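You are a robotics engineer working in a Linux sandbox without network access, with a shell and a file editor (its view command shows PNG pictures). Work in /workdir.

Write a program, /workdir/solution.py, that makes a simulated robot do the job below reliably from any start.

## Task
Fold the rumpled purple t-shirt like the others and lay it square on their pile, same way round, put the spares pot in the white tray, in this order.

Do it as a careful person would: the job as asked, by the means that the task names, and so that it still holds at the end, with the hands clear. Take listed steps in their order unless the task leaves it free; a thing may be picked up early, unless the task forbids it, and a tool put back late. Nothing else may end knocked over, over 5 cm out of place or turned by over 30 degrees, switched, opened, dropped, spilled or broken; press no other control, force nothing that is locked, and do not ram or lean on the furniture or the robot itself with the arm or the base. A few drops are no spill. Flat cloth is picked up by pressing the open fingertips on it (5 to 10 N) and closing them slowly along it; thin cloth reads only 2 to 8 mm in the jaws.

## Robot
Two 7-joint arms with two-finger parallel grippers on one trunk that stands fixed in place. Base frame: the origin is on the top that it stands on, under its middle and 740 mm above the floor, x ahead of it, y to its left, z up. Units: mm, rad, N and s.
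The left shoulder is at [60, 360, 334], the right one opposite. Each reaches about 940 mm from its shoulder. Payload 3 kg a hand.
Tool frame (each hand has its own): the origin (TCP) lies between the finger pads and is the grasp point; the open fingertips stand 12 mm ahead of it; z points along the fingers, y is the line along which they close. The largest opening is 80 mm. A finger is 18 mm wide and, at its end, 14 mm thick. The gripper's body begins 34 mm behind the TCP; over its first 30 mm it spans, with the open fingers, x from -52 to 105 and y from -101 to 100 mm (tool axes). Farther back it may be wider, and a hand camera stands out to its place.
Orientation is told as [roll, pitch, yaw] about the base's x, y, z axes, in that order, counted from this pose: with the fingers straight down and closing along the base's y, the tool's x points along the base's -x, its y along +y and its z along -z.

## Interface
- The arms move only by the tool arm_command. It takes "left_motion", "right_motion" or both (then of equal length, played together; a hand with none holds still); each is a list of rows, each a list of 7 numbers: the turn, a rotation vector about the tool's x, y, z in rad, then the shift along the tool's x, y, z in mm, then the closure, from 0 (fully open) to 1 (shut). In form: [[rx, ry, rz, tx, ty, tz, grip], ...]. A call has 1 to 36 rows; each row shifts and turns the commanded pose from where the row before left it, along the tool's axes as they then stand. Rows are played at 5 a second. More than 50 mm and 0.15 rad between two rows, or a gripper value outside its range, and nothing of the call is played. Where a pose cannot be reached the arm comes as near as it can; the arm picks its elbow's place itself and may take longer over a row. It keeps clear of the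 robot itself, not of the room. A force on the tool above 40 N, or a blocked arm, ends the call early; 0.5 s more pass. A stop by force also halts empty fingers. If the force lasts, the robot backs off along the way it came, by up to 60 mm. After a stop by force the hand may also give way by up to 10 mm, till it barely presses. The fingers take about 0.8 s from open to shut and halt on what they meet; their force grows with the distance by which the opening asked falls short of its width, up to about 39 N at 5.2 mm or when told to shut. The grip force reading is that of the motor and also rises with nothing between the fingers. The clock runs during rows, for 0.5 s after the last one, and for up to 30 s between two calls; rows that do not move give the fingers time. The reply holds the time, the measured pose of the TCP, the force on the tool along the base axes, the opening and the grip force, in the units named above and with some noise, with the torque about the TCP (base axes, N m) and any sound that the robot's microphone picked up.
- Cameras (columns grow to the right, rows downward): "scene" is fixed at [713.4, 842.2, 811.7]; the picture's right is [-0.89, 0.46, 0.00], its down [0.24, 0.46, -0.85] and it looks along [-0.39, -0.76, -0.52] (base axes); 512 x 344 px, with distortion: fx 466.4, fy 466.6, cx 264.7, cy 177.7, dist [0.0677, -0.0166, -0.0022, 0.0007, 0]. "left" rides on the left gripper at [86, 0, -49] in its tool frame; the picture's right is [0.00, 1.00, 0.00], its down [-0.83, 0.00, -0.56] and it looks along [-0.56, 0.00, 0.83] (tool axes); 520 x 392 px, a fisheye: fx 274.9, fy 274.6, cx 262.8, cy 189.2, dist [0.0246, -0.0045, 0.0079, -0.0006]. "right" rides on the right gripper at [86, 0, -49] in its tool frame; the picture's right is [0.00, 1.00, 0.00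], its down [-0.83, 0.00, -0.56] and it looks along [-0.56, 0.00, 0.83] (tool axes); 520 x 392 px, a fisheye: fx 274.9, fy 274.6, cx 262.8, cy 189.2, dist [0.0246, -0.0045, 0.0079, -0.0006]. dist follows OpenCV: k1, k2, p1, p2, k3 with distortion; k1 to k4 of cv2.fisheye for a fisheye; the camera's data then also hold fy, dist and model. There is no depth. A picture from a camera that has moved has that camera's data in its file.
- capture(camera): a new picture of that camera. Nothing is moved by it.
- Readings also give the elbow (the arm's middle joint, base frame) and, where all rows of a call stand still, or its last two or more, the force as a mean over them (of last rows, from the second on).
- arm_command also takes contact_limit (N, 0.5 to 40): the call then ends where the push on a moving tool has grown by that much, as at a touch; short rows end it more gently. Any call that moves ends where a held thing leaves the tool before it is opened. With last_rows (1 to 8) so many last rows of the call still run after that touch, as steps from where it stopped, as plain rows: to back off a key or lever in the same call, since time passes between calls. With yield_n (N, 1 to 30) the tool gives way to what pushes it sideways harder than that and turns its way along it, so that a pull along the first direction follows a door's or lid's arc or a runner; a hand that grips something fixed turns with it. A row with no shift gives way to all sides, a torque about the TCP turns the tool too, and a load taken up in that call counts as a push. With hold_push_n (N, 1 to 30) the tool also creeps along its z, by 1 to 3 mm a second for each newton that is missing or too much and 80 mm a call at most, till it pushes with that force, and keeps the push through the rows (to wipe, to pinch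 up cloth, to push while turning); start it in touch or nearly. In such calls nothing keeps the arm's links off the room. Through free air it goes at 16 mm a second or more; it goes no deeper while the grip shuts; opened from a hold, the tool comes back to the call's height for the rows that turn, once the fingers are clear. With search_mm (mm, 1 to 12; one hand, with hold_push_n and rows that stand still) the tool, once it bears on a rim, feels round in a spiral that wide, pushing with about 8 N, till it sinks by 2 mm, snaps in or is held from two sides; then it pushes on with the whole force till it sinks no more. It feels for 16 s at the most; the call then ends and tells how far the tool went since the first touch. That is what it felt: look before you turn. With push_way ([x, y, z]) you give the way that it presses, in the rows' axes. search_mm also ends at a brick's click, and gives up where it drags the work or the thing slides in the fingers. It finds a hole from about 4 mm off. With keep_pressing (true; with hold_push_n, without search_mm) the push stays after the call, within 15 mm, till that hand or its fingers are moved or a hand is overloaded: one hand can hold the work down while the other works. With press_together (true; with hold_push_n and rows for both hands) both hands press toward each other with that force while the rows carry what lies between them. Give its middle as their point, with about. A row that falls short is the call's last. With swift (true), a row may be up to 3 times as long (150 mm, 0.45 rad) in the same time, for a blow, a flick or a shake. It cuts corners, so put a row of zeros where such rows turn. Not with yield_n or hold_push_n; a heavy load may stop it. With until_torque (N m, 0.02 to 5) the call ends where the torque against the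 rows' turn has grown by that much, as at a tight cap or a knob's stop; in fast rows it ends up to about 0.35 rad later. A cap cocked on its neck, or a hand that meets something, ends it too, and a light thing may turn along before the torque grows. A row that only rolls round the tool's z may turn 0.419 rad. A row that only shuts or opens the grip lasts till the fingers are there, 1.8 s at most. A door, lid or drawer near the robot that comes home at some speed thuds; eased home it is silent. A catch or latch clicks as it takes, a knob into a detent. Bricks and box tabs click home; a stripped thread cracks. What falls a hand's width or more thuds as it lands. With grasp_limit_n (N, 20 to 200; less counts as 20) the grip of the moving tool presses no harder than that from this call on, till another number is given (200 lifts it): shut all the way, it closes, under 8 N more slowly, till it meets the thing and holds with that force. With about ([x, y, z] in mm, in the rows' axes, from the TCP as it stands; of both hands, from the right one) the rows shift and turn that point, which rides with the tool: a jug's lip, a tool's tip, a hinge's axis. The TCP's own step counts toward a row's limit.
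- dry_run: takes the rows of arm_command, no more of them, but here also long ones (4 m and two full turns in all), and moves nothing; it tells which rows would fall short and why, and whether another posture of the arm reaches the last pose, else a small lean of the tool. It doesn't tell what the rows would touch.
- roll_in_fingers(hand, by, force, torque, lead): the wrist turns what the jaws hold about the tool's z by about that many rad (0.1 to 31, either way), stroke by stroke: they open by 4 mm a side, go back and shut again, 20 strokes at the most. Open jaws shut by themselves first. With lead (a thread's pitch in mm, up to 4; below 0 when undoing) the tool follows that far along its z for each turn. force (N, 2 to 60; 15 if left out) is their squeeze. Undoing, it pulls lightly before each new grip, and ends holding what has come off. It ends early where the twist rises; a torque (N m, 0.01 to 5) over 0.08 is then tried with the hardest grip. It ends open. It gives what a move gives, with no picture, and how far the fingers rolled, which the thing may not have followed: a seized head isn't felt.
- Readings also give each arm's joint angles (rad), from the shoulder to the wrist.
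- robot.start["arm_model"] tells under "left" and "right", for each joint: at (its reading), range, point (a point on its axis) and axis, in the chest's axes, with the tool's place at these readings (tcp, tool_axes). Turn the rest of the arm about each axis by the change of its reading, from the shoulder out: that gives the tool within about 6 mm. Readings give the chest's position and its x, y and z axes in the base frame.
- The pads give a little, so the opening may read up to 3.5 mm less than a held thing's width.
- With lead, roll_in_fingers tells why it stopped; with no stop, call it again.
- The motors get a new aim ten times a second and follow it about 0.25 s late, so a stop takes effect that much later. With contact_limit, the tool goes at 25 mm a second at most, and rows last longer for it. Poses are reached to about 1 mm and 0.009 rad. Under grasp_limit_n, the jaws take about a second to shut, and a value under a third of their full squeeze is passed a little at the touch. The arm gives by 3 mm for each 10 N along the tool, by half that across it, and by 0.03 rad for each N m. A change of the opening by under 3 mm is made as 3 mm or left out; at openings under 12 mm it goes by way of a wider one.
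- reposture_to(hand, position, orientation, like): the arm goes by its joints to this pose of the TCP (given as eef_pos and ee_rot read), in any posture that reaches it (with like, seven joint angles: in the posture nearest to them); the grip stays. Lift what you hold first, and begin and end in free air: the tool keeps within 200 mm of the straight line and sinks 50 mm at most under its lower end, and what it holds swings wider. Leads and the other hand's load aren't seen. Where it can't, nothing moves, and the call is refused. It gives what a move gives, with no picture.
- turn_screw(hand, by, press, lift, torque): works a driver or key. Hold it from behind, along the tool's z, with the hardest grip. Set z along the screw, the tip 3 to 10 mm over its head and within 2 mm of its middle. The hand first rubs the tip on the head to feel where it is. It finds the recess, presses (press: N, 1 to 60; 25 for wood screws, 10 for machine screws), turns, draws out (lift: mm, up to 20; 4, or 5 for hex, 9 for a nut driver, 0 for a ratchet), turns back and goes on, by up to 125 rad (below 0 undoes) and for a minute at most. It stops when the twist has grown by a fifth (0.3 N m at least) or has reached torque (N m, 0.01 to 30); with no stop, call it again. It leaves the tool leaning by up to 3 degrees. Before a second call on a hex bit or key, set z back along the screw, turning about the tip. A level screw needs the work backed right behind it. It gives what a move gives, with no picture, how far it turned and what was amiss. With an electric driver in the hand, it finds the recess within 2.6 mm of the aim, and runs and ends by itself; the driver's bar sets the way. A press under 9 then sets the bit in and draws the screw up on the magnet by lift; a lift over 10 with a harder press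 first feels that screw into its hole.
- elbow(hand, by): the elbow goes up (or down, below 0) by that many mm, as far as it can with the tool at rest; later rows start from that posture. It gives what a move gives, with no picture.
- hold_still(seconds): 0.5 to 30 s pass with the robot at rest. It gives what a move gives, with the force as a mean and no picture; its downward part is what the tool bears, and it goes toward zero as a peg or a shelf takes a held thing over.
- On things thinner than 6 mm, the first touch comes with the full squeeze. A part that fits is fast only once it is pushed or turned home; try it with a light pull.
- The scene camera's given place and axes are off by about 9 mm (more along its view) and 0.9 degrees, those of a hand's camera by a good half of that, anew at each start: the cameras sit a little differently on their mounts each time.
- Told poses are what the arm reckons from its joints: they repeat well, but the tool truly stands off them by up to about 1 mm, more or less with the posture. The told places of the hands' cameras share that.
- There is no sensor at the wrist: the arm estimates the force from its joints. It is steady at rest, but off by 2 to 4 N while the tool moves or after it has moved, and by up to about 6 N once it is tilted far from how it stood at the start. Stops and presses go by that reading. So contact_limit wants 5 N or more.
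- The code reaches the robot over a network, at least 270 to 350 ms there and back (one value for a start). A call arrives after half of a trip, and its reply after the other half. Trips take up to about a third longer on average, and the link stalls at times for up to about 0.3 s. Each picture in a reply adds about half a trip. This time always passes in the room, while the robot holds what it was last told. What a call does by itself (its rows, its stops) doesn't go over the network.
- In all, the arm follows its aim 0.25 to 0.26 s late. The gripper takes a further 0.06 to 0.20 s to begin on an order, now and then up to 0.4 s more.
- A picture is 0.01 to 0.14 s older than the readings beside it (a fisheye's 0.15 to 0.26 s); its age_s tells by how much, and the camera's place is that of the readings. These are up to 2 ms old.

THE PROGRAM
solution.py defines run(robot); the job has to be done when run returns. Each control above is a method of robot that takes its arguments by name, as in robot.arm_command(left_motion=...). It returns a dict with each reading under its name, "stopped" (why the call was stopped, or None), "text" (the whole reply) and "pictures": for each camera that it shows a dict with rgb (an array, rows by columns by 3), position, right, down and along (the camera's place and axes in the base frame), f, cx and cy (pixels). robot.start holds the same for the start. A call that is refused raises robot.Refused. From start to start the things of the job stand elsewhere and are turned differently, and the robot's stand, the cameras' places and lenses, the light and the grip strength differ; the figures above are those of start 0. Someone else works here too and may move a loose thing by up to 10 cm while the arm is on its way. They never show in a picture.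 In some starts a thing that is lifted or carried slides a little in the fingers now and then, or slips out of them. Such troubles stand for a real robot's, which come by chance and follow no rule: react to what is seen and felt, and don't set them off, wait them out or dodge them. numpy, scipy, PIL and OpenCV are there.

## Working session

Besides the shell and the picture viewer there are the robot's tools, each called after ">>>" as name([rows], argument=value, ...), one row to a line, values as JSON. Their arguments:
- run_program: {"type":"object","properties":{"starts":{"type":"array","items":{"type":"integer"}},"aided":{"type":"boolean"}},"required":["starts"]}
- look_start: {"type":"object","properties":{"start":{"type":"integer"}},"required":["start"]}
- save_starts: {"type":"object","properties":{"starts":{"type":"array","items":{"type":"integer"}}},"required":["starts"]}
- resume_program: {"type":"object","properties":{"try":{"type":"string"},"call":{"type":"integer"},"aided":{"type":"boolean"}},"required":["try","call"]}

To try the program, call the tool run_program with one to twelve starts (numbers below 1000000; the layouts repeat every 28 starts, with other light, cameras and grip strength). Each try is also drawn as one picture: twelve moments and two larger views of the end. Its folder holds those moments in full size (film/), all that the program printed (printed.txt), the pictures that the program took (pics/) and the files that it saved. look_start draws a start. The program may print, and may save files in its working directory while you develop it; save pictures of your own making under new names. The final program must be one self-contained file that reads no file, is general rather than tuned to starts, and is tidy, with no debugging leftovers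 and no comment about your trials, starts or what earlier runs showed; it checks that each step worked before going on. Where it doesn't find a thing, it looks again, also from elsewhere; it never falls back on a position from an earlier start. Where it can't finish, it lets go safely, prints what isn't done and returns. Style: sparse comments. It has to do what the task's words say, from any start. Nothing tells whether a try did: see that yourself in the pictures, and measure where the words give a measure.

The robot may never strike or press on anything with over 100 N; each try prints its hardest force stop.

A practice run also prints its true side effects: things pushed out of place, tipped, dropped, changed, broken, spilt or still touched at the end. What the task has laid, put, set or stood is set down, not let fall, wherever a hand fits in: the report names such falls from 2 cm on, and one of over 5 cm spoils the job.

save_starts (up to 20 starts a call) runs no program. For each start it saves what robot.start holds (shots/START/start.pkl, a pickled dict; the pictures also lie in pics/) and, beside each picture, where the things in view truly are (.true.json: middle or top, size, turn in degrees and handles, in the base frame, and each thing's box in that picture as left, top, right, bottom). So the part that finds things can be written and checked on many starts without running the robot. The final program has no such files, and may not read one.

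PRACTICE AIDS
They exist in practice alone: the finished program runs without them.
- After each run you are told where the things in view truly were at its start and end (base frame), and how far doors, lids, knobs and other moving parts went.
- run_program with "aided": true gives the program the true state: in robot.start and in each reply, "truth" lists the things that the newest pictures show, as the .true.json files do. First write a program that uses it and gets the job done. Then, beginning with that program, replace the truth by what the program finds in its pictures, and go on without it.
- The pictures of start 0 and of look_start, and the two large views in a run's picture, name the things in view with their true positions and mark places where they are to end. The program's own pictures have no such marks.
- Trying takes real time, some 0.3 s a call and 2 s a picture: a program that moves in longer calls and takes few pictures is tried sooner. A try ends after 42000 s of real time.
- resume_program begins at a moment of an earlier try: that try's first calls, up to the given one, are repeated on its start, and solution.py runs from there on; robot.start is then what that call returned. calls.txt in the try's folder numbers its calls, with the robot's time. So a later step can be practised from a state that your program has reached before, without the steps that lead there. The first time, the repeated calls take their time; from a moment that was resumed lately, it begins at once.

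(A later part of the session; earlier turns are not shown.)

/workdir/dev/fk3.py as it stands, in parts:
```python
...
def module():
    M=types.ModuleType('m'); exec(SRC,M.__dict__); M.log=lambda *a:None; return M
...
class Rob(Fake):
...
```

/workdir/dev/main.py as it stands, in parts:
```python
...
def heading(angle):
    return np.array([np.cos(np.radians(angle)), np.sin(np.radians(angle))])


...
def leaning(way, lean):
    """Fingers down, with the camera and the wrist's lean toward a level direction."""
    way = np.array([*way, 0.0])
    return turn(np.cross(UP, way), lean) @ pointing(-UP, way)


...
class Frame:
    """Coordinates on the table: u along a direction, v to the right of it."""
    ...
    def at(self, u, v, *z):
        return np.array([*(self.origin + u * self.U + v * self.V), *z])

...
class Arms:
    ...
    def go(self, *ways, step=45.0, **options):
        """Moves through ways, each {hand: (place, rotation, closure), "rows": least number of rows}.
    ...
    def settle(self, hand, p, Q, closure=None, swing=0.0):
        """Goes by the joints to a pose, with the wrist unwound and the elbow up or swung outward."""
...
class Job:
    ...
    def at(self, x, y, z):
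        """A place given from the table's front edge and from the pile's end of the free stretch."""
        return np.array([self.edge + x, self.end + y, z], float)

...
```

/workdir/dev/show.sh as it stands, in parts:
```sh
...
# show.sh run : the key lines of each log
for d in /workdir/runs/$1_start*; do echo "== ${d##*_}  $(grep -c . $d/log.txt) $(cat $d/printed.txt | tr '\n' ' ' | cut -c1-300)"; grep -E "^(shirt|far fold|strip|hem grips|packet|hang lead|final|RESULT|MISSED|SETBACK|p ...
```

View /tmp/m.png

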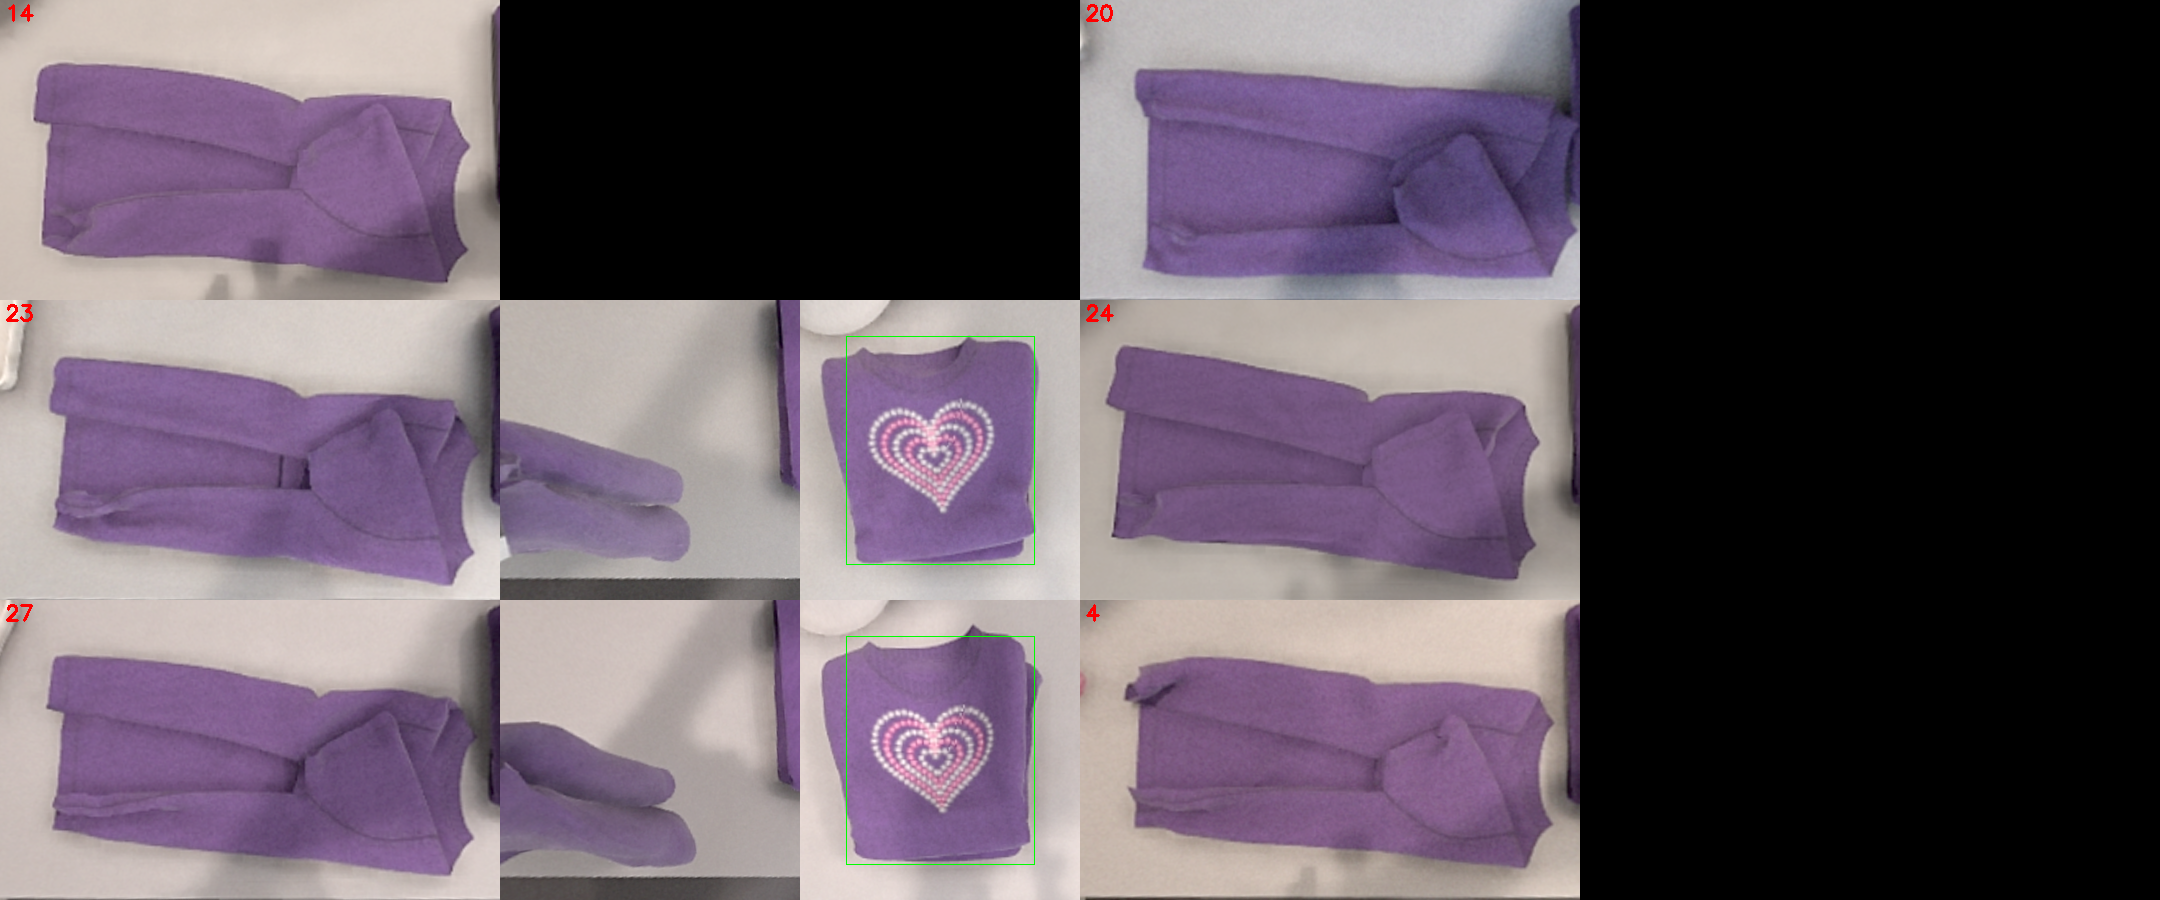

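```bash
cd /workdir; for n in 23 27; do grep -B3 "hang lead" runs/037_start$n/log.txt | sed -e 's/np.float64//g' | cut -c1-150; done; for n in 20 24 4 14; do echo == $n; sed -n '/STEP fold_in_half/,/STEP pot/p' runs/037_start$n/log.txt | grep -v -E "look|tray" | sed -e 's/np.float64//g' | cut -c1-200 | tail -n +5| head -$([ $n = 20 ] && echo 24 || echo 9); done; grep -h "leant" runs/037_start20/log.txt | cut -c1-600 | head -1
```

```text
  l n=11 t=199.1 [398.8, 307.8, 301.5] off [0.11, -0.18, 0.26] w 6.1 F [1.6, 0.8, 0.3] q [0.4, -0.5, -0.1, 2.6, -0.2, 1.3, -1.1]
  r n=11 t=199.1 [412.7, 156.9, 291.0] off [0.81, -0.22, -0.32] w 7.7 F [0.7, -0.3, -0.2] q [0.8, 0.2, 0.0, 2.1, 0.8, 0.7, -1.3]
   look left [([[415.0, 186.0, 81.0], [408.0, 297.0, 92.0], [396.0, 200.0, 159.0], [396.0, 295.0, 161.0]], [382.0, 248.0, 92.0], [[451.0, 178.0, 103.0
hang lead 8.08 rise 9.92 corner 104.97 short -20.82 spread 75.71
  l n=5 t=201.3 [398.5, 307.5, 286.2] off [-0.19, -0.48, 0.57] w 6.1 F [1.6, 0.6, 0.9] q [0.4, -0.4, -0.1, 2.6, -0.2, 1.2, -1.1]
  r n=5 t=201.3 [412.1, 157.1, 306.7] off [0.21, -0.02, -0.24] w 7.7 F [-0.1, -0.2, -0.9] q [0.8, 0.1, 0.0, 2.1, 0.8, 0.8, -1.3]
   look left [([[416.0, 159.0, 96.0], [399.0, 290.0, 77.0], [398.0, 195.0, 148.0], [398.0, 269.0, 153.0]], [388.0, 211.0, 93.0], [[456.0, 146.0, 119.0
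hang lead 8.08 rise -21.31 corner 84.69 short -0.54 spread 75.71
  l n=11 t=206.7 [399.0, 303.6, 312.0] off [-0.52, -0.09, 0.23] w 6.9 F [-1.1, 1.0, 0.0] q [0.4, -0.5, -0.1, 2.6, -0.2, 1.3, -1.1]
  r n=11 t=206.7 [412.6, 156.9, 298.8] off [0.3, -0.69, -0.22] w 6.3 F [1.4, 1.1, -0.9] q [0.8, 0.2, 0.0, 2.1, 0.8, 0.7, -1.3]
   look left [([[422.0, 167.0, 91.0], [404.0, 306.0, 101.0], [408.0, 192.0, 166.0], [399.0, 265.0, 138.0]], [376.0, 250.0, 94.0], [[461.0, 164.0, 116.
hang lead 5.25 rise 12.75 corner 99.07 short -15.34 spread 73.33
  l n=5 t=209.2 [398.4, 303.9, 300.7] off [-1.12, 0.21, 0.43] w 6.9 F [-0.6, 1.5, 0.9] q [0.4, -0.5, -0.1, 2.6, -0.2, 1.3, -1.1]
  r n=5 t=209.2 [413.3, 156.9, 310.5] off [1.0, -0.69, -0.03] w 6.3 F [1.0, 0.3, -2.5] q [0.8, 0.1, 0.0, 2.1, 0.8, 0.8, -1.3]
   look left [([[424.0, 149.0, 101.0], [405.0, 300.0, 91.0], [407.0, 181.0, 163.0], [399.0, 250.0, 140.0]], [383.0, 223.0, 92.0], [[461.0, 141.0, 127.
hang lead 5.25 rise -10.26 corner 84.18 short -0.45 spread 73.33
== 20
  r settle t=144.9 [268.3, 68.6, 89.8] q [1.1, 0.3, -0.0, 2.5, -0.3, 0.2, 1.4] dev 0.01 None
  l settle t=149.7 [566.4, -29.3, 169.5] q [0.0, 0.9, 0.8, 1.4, -0.3, 1.5, -2.4] dev 0.01 None
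  l n=7 t=151.9 [423.3, -14.5, 44.6] off [0.23, -0.3, -0.4] w 43.7 F [-0.8, -1.7, -0.2] q [-0.1, 0.8, 0.8, 2.0, -0.4, 0.9, -2.2]
  r n=7 t=151.9 [264.5, -24.6, 44.9] off [-0.28, -0.6, -0.1] w 42.9 F [0.1, 1.2, 0.4] q [1.2, 0.3, -0.2, 2.7, -0.5, 0.1, 1.5]
  l n=9 t=160.5 [423.8, -14.6, 18.5] off [0.73, -0.4, 3.0] w 7.8 F [0.3, -1.9, 8.4] q [-0.0, 0.8, 0.7, 2.0, -0.4, 0.9, -2.2]
  r n=9 t=160.5 [265.4, -23.5, 17.1] off [0.62, 0.5, 1.6] w 4.4 F [1.0, 0.7, 4.6] q [1.2, 0.4, -0.3, 2.7, -0.5, 0.0, 1.6]
  l n=11 t=164.4 [435.9, 322.2, 48.8] off [0.05, -0.8, 0.8] w 6.2 F [1.1, -2.3, -2.0] q [-0.7, 0.6, 0.7, 2.3, -0.4, 1.1, -2.8]
  r n=11 t=164.4 [278.9, 343.8, 49.3] off [0.14, -0.95, 1.3] w 3.9 F [-0.1, 0.0, 0.0] q [1.2, 0.9, 0.0, 1.7, -0.2, 0.3, 1.5]
  l n=2 t=166.8 [436.0, 323.2, 90.1] off [0.15, 0.2, 0.1] w 44.2 F [0.8, -4.6, -1.3] q [-0.8, 0.4, 0.8, 2.3, -0.3, 1.1, -2.8]
  r n=2 t=166.8 [278.9, 343.9, 58.3] off [0.14, -0.85, -31.7] w 43.9 F [0.1, 0.6, -0.2] q [1.2, 0.8, 0.0, 1.7, -0.2, 0.3, 1.5]
   TEXT out of reach ["right hand out of reach, approached as far as the arm can: row 2 (row 2: the arm would meet the robot's body; short by 33.0 mm and 0.0 rad)"]
  l n=10 t=169.9 [511.1, 272.5, 140.2] off [0.1, 0.19, 0.2] w 44.2 F [2.9, -3.1, -0.1] q [-0.6, 0.5, 0.8, 2.1, -0.3, 1.3, -2.8]
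  r n=10 t=169.9 [341.1, -28.2, 138.8] off [0.1, -0.51, -1.2] w 43.9 F [-0.1, -0.1, 0.4] q [-0.5, 0.2, 1.3, 2.8, -0.1, -0.1, 0.9]
RESULT FAILED folding the shirt on to the pile a move ended early (out of reach)
  l n=4 t=171.5 [551.7, 271.5, 247.4] off [0.69, 0.81, -0.02] w 48.1 F [2.9, -5.7, -1.2] q [-0.6, 0.5, 0.9, 1.8, -0.2, 1.6, -2.8]
  l settle t=176.3 [425.3, 422.8, 361.4] q [-0.2, -0.2, 0.0, 2.2, -0.1, 1.8, -0.1] dev 0.05 None
  r n=4 t=179.2 [333.8, -45.1, 228.7] off [2.41, 5.81, -26.63] w 48.1 F [-0.3, -0.8, -0.1] q [-1.6, 0.4, 2.3, 2.8, -0.5, 0.3, 1.2]
   TEXT stopped in row 4 (right hand): the arm was blocked (forearm on something outside); the commanded pose is now the measured one ['the right forearm leant on something, up to 117 N', 'hardest pre
  r settle t=184.4 [425.3, -257.8, 361.0] q [0.2, -0.2, 0.0, 2.1, 0.1, 1.7, 0.2] dev 0.03 None
  r settle t=185.7 [404.4, -257.6, 331.2] q [0.2, -0.2, 0.0, 2.3, 0.1, 1.7, 0.2] dev 0.04 None
  r settle t=187.9 [404.5, -257.6, 331.4] q [0.2, -0.2, 0.0, 2.3, 0.1, 1.7, 0.2] dev 0.04 None
  r settle t=190.4 [221.7, -154.4, 241.6] q [0.6, -0.5, 0.0, 2.8, 0.4, 1.3, 0.5] dev 0.02 None
STEP pot [285.47, -373.35] [176.0, -152.0] 9.97 246.73
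== 24
  r settle t=142.3 [537.8, -359.3, 170.0] q [-0.8, 0.4, 0.8, 2.1, -0.2, 1.3, -2.9] dev 0.01 None
  l settle t=144.7 [254.6, -251.4, 90.3] q [0.8, 0.7, 0.5, 1.9, -0.6, 0.7, 1.6] dev 0.03 None
  l n=7 t=146.6 [253.3, -264.8, 79.8] off [9.42, 80.94, 34.8] w 44.5 F [0.3, 0.8, 2.3] q [0.9, 0.7, 0.5, 1.8, -0.6, 0.7, 1.6]
  r n=7 t=146.6 [451.3, -319.4, 104.2] off [63.71, 26.31, 59.2] w 42.8 F [1.0, 0.3, 1.7] q [-0.8, 0.3, 0.8, 2.4, -0.2, 1.0, -2.8]
   TEXT out of reach ['left hand out of reach, approached as far as the arm can: row 3 (row 3: the arm would meet the other arm; short by 10.0 mm and 0.0 rad)', 'stops so far: 1, the hardest at 48 N']
RESULT FAILED folding the shirt on to the pile a move ended early (out of reach)
  r n=4 t=149.0 [482.1, -324.3, 216.6] off [-0.86, -1.05, 0.09] w 47.9 F [-0.3, 0.6, 2.8] q [-0.8, 0.1, 0.9, 2.3, 0.0, 1.3, -3.0]
  r settle t=153.5 [426.5, -569.0, 361.2] q [-0.6, -0.1, 0.2, 2.0, -0.2, 1.7, -0.4] dev 0.17 None
  l n=4 t=155.1 [244.2, -263.2, 199.1] off [-0.5, 0.58, -0.16] w 47.5 F [1.0, -0.5, 0.4] q [0.8, 0.5, 0.6, 1.8, -0.5, 0.9, 1.5]
== 4
  r settle t=139.5 [527.8, -340.2, 169.6] q [-0.7, 0.4, 0.8, 2.1, -0.2, 1.2, -2.9] dev 0.04 None
  l settle t=141.9 [257.6, -232.6, 90.0] q [0.8, 0.6, 0.5, 1.9, -0.6, 0.7, 1.6] dev 0.02 None
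  l n=7 t=143.9 [251.8, -285.1, 54.7] off [3.57, 37.35, 9.7] w 45.5 F [-2.0, -1.0, 0.9] q [0.9, 0.8, 0.4, 1.7, -0.6, 0.7, 1.6]
  r n=7 t=143.9 [382.0, -298.5, 52.1] off [2.49, 25.93, 7.1] w 43.4 F [0.7, -0.9, -0.9] q [-0.7, 0.3, 0.8, 2.6, -0.2, 0.7, -2.8]
   TEXT out of reach ['left hand out of reach, approached as far as the arm can: row 6 (row 6: the arm would meet the other arm; short by 12.0 mm and 0.0 rad)']
RESULT FAILED folding the shirt on to the pile a move ended early (out of reach)
  r n=4 t=146.3 [412.5, -301.9, 165.5] off [0.12, 0.07, 0.43] w 48.6 F [0.9, -0.1, -1.0] q [-0.8, -0.0, 0.9, 2.5, 0.2, 1.1, -3.0]
  r settle t=151.1 [424.5, -560.6, 361.0] q [-0.5, -0.1, 0.1, 2.0, -0.2, 1.7, -0.4] dev 0.13 None
  l n=4 t=153.3 [243.7, -284.0, 175.1] off [0.24, 0.26, 0.9] w 48.6 F [0.4, -3.3, -0.3] q [0.6, 0.8, 0.9, 1.7, -0.8, 1.0, 1.7]
== 14
  r settle t=147.5 [549.3, -349.5, 170.2] q [-0.7, 0.4, 0.8, 2.0, -0.2, 1.3, -2.9] dev 0.02 None
  l settle t=149.9 [265.4, -246.7, 89.8] q [0.8, 0.7, 0.5, 1.9, -0.6, 0.7, 1.6] dev 0.03 None
  l n=7 t=152.0 [261.6, -295.7, 57.0] off [4.49, 48.02, 12.0] w 43.6 F [-0.1, -0.8, 0.8] q [0.9, 0.8, 0.4, 1.6, -0.6, 0.8, 1.6]
  r n=7 t=152.0 [402.8, -311.6, 52.6] off [1.55, 26.46, 7.6] w 42.9 F [1.2, 3.8, 1.1] q [-0.7, 0.4, 0.8, 2.6, -0.3, 0.8, -2.8]
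   TEXT out of reach ["left hand out of reach, approached as far as the arm can: row 6 (row 6: the arm would meet the robot's body; short by 19.0 mm and 0.0 rad)"]
RESULT FAILED folding the shirt on to the pile a move ended early (out of reach)
  r n=4 t=153.6 [433.5, -314.0, 165.1] off [0.38, 0.41, -0.53] w 47.7 F [1.7, 1.4, 0.0] q [-0.9, 0.0, 0.9, 2.5, 0.1, 1.1, -3.0]
  r settle t=158.2 [427.5, -566.9, 361.2] q [-0.6, -0.1, 0.2, 2.0, -0.2, 1.7, -0.4] dev 0.19 None
  l n=4 t=159.4 [261.5, -296.0, 71.6] off [8.41, -0.76, -104.88] w 48.4 F [-0.2, -1.0, 0.0] q [0.9, 0.8, 0.4, 1.6, -0.6, 0.8, 1.6]
   TEXT stopped in row 4 (right hand): the arm was blocked (forearm on something outside); the commanded pose is now the measured one ['the right forearm leant on something, up to 117 N', 'hardest press of base, trunk or arm so far: 51 N', 'stops so far: 1', 'stopped in row 4 (right hand): the arm was blocked (forearm on something outside); the commanded pose is now the measured one']
```

View /workdir/runs/037_start20/film.png

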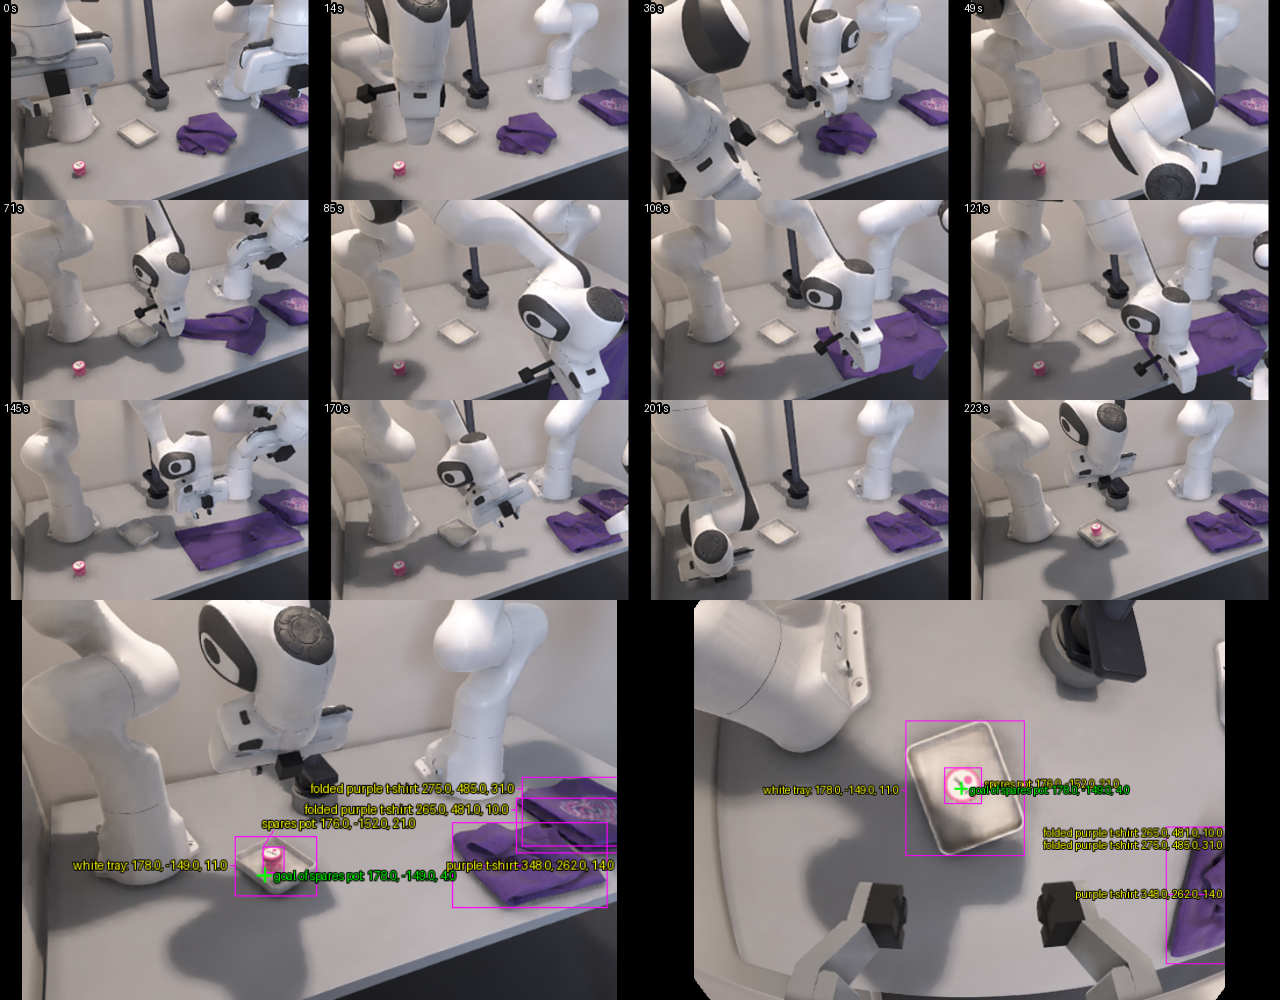

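```bash
cd /workdir/dev; cat tail_dry.py | cut -c1-220; cat > fk6.py <<'E'
"""Scores postures for the half fold, with the far hand's camera either way."""
import sys,itertools,warnings; warnings.simplefilter('ignore')
from fk3 import *
def trial(n,org,ang,nl,ns,fl,fs,flip,inset):
    M=module(); f=Rob(n); f.worst={}; f.step='x'; np.random.seed(0); arms=M.Arms(f); strip=M.Frame(org,M.heading(ang)); hem,top=-45,378
    far,near=('right','left') if f.B else ('left','right')
    across={near:-92+inset,far:70}; start={near:-42,far:-25}
    post={near:M.leaning(-strip.V,nl),far:M.leaning(-strip.V,-fl) if flip else M.leaning(strip.V,fl)}
    def both(share,z,c=None):
        goal=2*(top-227)-8
        return {h:(strip.at(u+share*(goal-2*u),across[h],z),post[h],c) for h,u in start.items()}
    f.step='pre'
    try:
        arms.settle(far,both(.3,90)[far][0]+[100,-50,80],post[far],swing=fs); arms.settle(near,both(.3,100)[near][0],post[near],swing=ns)
        f.step='hem'; arms.go(both(.15,70),both(0,45)); arms.go(both(0,16)); q0={h:f.q[h].round(1).tolist() for h in f.q}
        f.step='arc'; arms.go(both(0.05,52),both(0.23,105),both(0.52,128),both(0.83,95),both(1,46)); arms.go(both(1.0,90))
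    except M.Setback: return [(-99,f.step,'blocked')],0,0
    W={k:v for k,v in f.worst.items() if k[0]!='pre'}
    need=lambda k:0 if 'table' in k else -5 if ':j' in k else 5 if 'pile' in k else 35 if 'arms' in k else 15
    L=sorted((round(v[0]-need(v[1])),k[0],v[1]) for k,v in W.items())
    return L[:4],q0,{h:f.q[h].round(1).tolist() for h in f.q}
if __name__=='__main__':
    from multiprocessing import Pool
    cases={'A':(20,(325,8),84),'B':(24,(316,-313),83)}
    t=sys.argv[1]; P=list(itertools.product(*[eval(a) for a in sys.argv[2:8]]))
    R=Pool(2).starmap(trial,[cases[t]+p for p in P])
    for p,r in sorted(zip(P,R),key=lambda x:-x[1][0][0][0])[:int(os.environ.get('N',8))][::-1]: print(p,r[0]); 
    print(r[1:])
E
for t in B A; do python3 fk6.py $t '[7]' '[0.5*("'$t'"=="B")]' '[25]' '[0.8]' '[0]' '[27]';  python3 fk6.py $t '[0,-10,-20]' '[0,0.5]' '[30,40,47]' '[0.4,0.8]' '[0,1]' '[27]'; done | cut -c1-210
```

```text
def run(robot):
    job = Job(robot); arms = job.arms
    try:
        job.survey()
        first = True
        for pot in ([119.5, -232], [146, -230], [100, -215], [48, -167], [200, -400]):
            grip = np.array([*pot, 25.0])
            Q = best_approach(grip)
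            arms.settle("right", grip - 110 * Q[:, 2] + 15 * UP, Q, 0.0)
            for lean in (32, 38, 44):
                out = ""
                for az in range(-30, 100, 10):
                    Q = turn(UP, az) @ tool(0, lean)
                    poses = [arms.aim["right"][:2], (grip - 110 * Q[:, 2] + 15 * UP, Q), (grip, Q)]
                    rows = [[float(x) for x in (*Rot.from_matrix(R.T @ Q).as_rotvec(), *(R.T @ (q - p)), 0)] for (p, R), (q, Q) in zip(poses, poses[1:])]
                    r = robot.dry_run(right_motion=rows)
                    log("DRY", pot, lean, az, {k: v for k, v in r.items() if k != "truth"} if first else r["text"])
                    first = False
    except Exception:
        import traceback
        log(traceback.format_exc()[-900:])
(7, 0.5, 25, 0.8, 0, 27) [(-19, 'hem', 'arms:B-S1'), (-11, 'arc', 'arms:B-S1'), (9, 'hem', 'r:table:cam'), (26, 'hem', 'l:table:J3')]
({'left': [1.0, 1.0, 0.4, 1.4, -0.6, 0.8, 1.6], 'right': [-0.7, 0.4, 0.6, 2.6, -0.3, 0.6, -2.8]}, {'left': [0.4, 0.1, 0.4, 2.7, -0.6, 0.2, 1.3], 'right': [-0.1, 0.6, 0.8, 2.1, -0.2, 0.9, -2.2]})
(-10, 0.5, 30, 0.4, 0, 27) [(-18, 'hem', 'arms:B-S1'), (-14, 'arc', 'arms:B-S1'), (1, 'hem', 'r:table:cam'), (25, 'hem', 'l:table:J3')]
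(-20, 0.5, 47, 0.8, 0, 27) [(-15, 'hem', 'arms:B-S1'), (-12, 'arc', 'arms:B-S1'), (-11, 'hem', 'r:table:cam'), (6, 'arc', 'r:table:cam')]
(-20, 0.5, 40, 0.8, 0, 27) [(-15, 'hem', 'arms:B-S1'), (-12, 'arc', 'arms:B-S1'), (-8, 'hem', 'r:table:cam'), (18, 'arc', 'r:table:cam')]
(-20, 0, 47, 0.4, 0, 27) [(-12, 'hem', 'arms:B2-S1'), (-11, 'hem', 'r:table:cam'), (-8, 'arc', 'arms:B-S1'), (6, 'arc', 'r:table:cam')]
(-20, 0, 40, 0.4, 0, 27) [(-12, 'hem', 'arms:B2-S1'), (-8, 'hem', 'r:table:cam'), (-7, 'arc', 'arms:B-S1'), (18, 'arc', 'r:table:cam')]
(-20, 0.5, 47, 0.4, 0, 27) [(-11, 'hem', 'r:table:cam'), (2, 'hem', 'arms:B-S1'), (4, 'arc', 'arms:B-S1'), (6, 'arc', 'r:table:cam')]
(-20, 0, 30, 0.4, 0, 27) [(-11, 'hem', 'arms:B2-S1'), (-7, 'arc', 'arms:B-S1'), (1, 'hem', 'r:table:cam'), (21, 'hem', 'l:post:E2')]
(-20, 0.5, 40, 0.4, 0, 27) [(-8, 'hem', 'r:table:cam'), (2, 'hem', 'arms:B-S1'), (4, 'arc', 'arms:B-S1'), (18, 'arc', 'r:table:cam')]
({'left': [1.0, 1.2, 0.5, 1.1, -0.1, 1.1, 1.1], 'right': [-0.3, 0.5, 0.3, 2.4, -0.1, 0.9, -3.0]}, {'left': [0.2, 0.2, 0.6, 2.5, 0.2, 0.7, 0.6], 'right': [0.1, 0.6, 0.6, 2.0, 0.1, 1.1, -2.5]})
(7, 0.0, 25, 0.8, 0, 27) [(-47, 'arc', 'arms:S2-B'), (14, 'hem', 'l:table:cam'), (19, 'arc', 'r:pile:J3'), (20, 'arc', 'r:post:E1')]
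({'left': [0.1, 0.8, 0.7, 2.1, -0.3, 0.8, -2.3], 'right': [1.2, 0.4, -0.3, 2.7, -0.6, 0.0, 1.7]}, {'left': [-0.7, 0.3, 0.8, 2.5, -0.2, 0.9, -2.9], 'right': [1.2, 0.9, 0.1, 1.3, -0.2, 0.9, 1.5]})
(-10, 0.5, 30, 0.4, 0, 27) [(0, 'arc', 'arms:B-W'), (8, 'hem', 'l:table:cam'), (12, 'hem', 'arms:B-J2'), (20, 'arc', 'r:pile:J3')]
(-20, 0.5, 40, 0.8, 0, 27) [(2, 'hem', 'l:table:cam'), (7, 'arc', 'arms:box-J'), (8, 'hem', 'arms:box-J'), (19, 'arc', 'r:pile:J3')]
(-20, 0.5, 40, 0.4, 0, 27) [(2, 'hem', 'l:table:cam'), (7, 'arc', 'arms:box-J'), (8, 'hem', 'arms:box-J'), (19, 'arc', 'r:pile:J3')]
(-20, 0, 40, 0.8, 0, 27) [(2, 'hem', 'l:table:cam'), (7, 'arc', 'arms:box-J'), (8, 'hem', 'arms:box-J'), (19, 'arc', 'r:pile:J3')]
(-20, 0, 40, 0.4, 0, 27) [(2, 'hem', 'l:table:cam'), (7, 'arc', 'arms:box-J'), (8, 'hem', 'arms:box-J'), (19, 'arc', 'r:pile:J3')]
(-10, 0.5, 40, 0.4, 0, 27) [(2, 'hem', 'l:table:cam'), (18, 'arc', 'arms:S2-B'), (20, 'arc', 'r:pile:J3'), (22, 'arc', 'l:table:cam')]
(-10, 0, 40, 0.4, 0, 27) [(2, 'hem', 'l:table:cam'), (8, 'arc', 'arms:S2-B'), (20, 'arc', 'r:pile:J3'), (22, 'arc', 'l:table:cam')]
(-10, 0, 30, 0.4, 0, 27) [(8, 'arc', 'arms:S2-B'), (8, 'hem', 'l:table:cam'), (11, 'hem', 'arms:B-J2'), (20, 'arc', 'r:pile:J3')]
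({'left': [0.3, 0.7, 0.4, 2.0, 0.0, 0.9, -2.5], 'right': [0.9, 0.4, 0.1, 2.6, 0.5, 0.2, 0.7]}, {'left': [-0.1, 0.2, 0.2, 2.4, -0.1, 1.0, -3.1], 'right': [1.2, 1.0, 0.0, 1.2, 0.2, 1.0, 1.2]})
```

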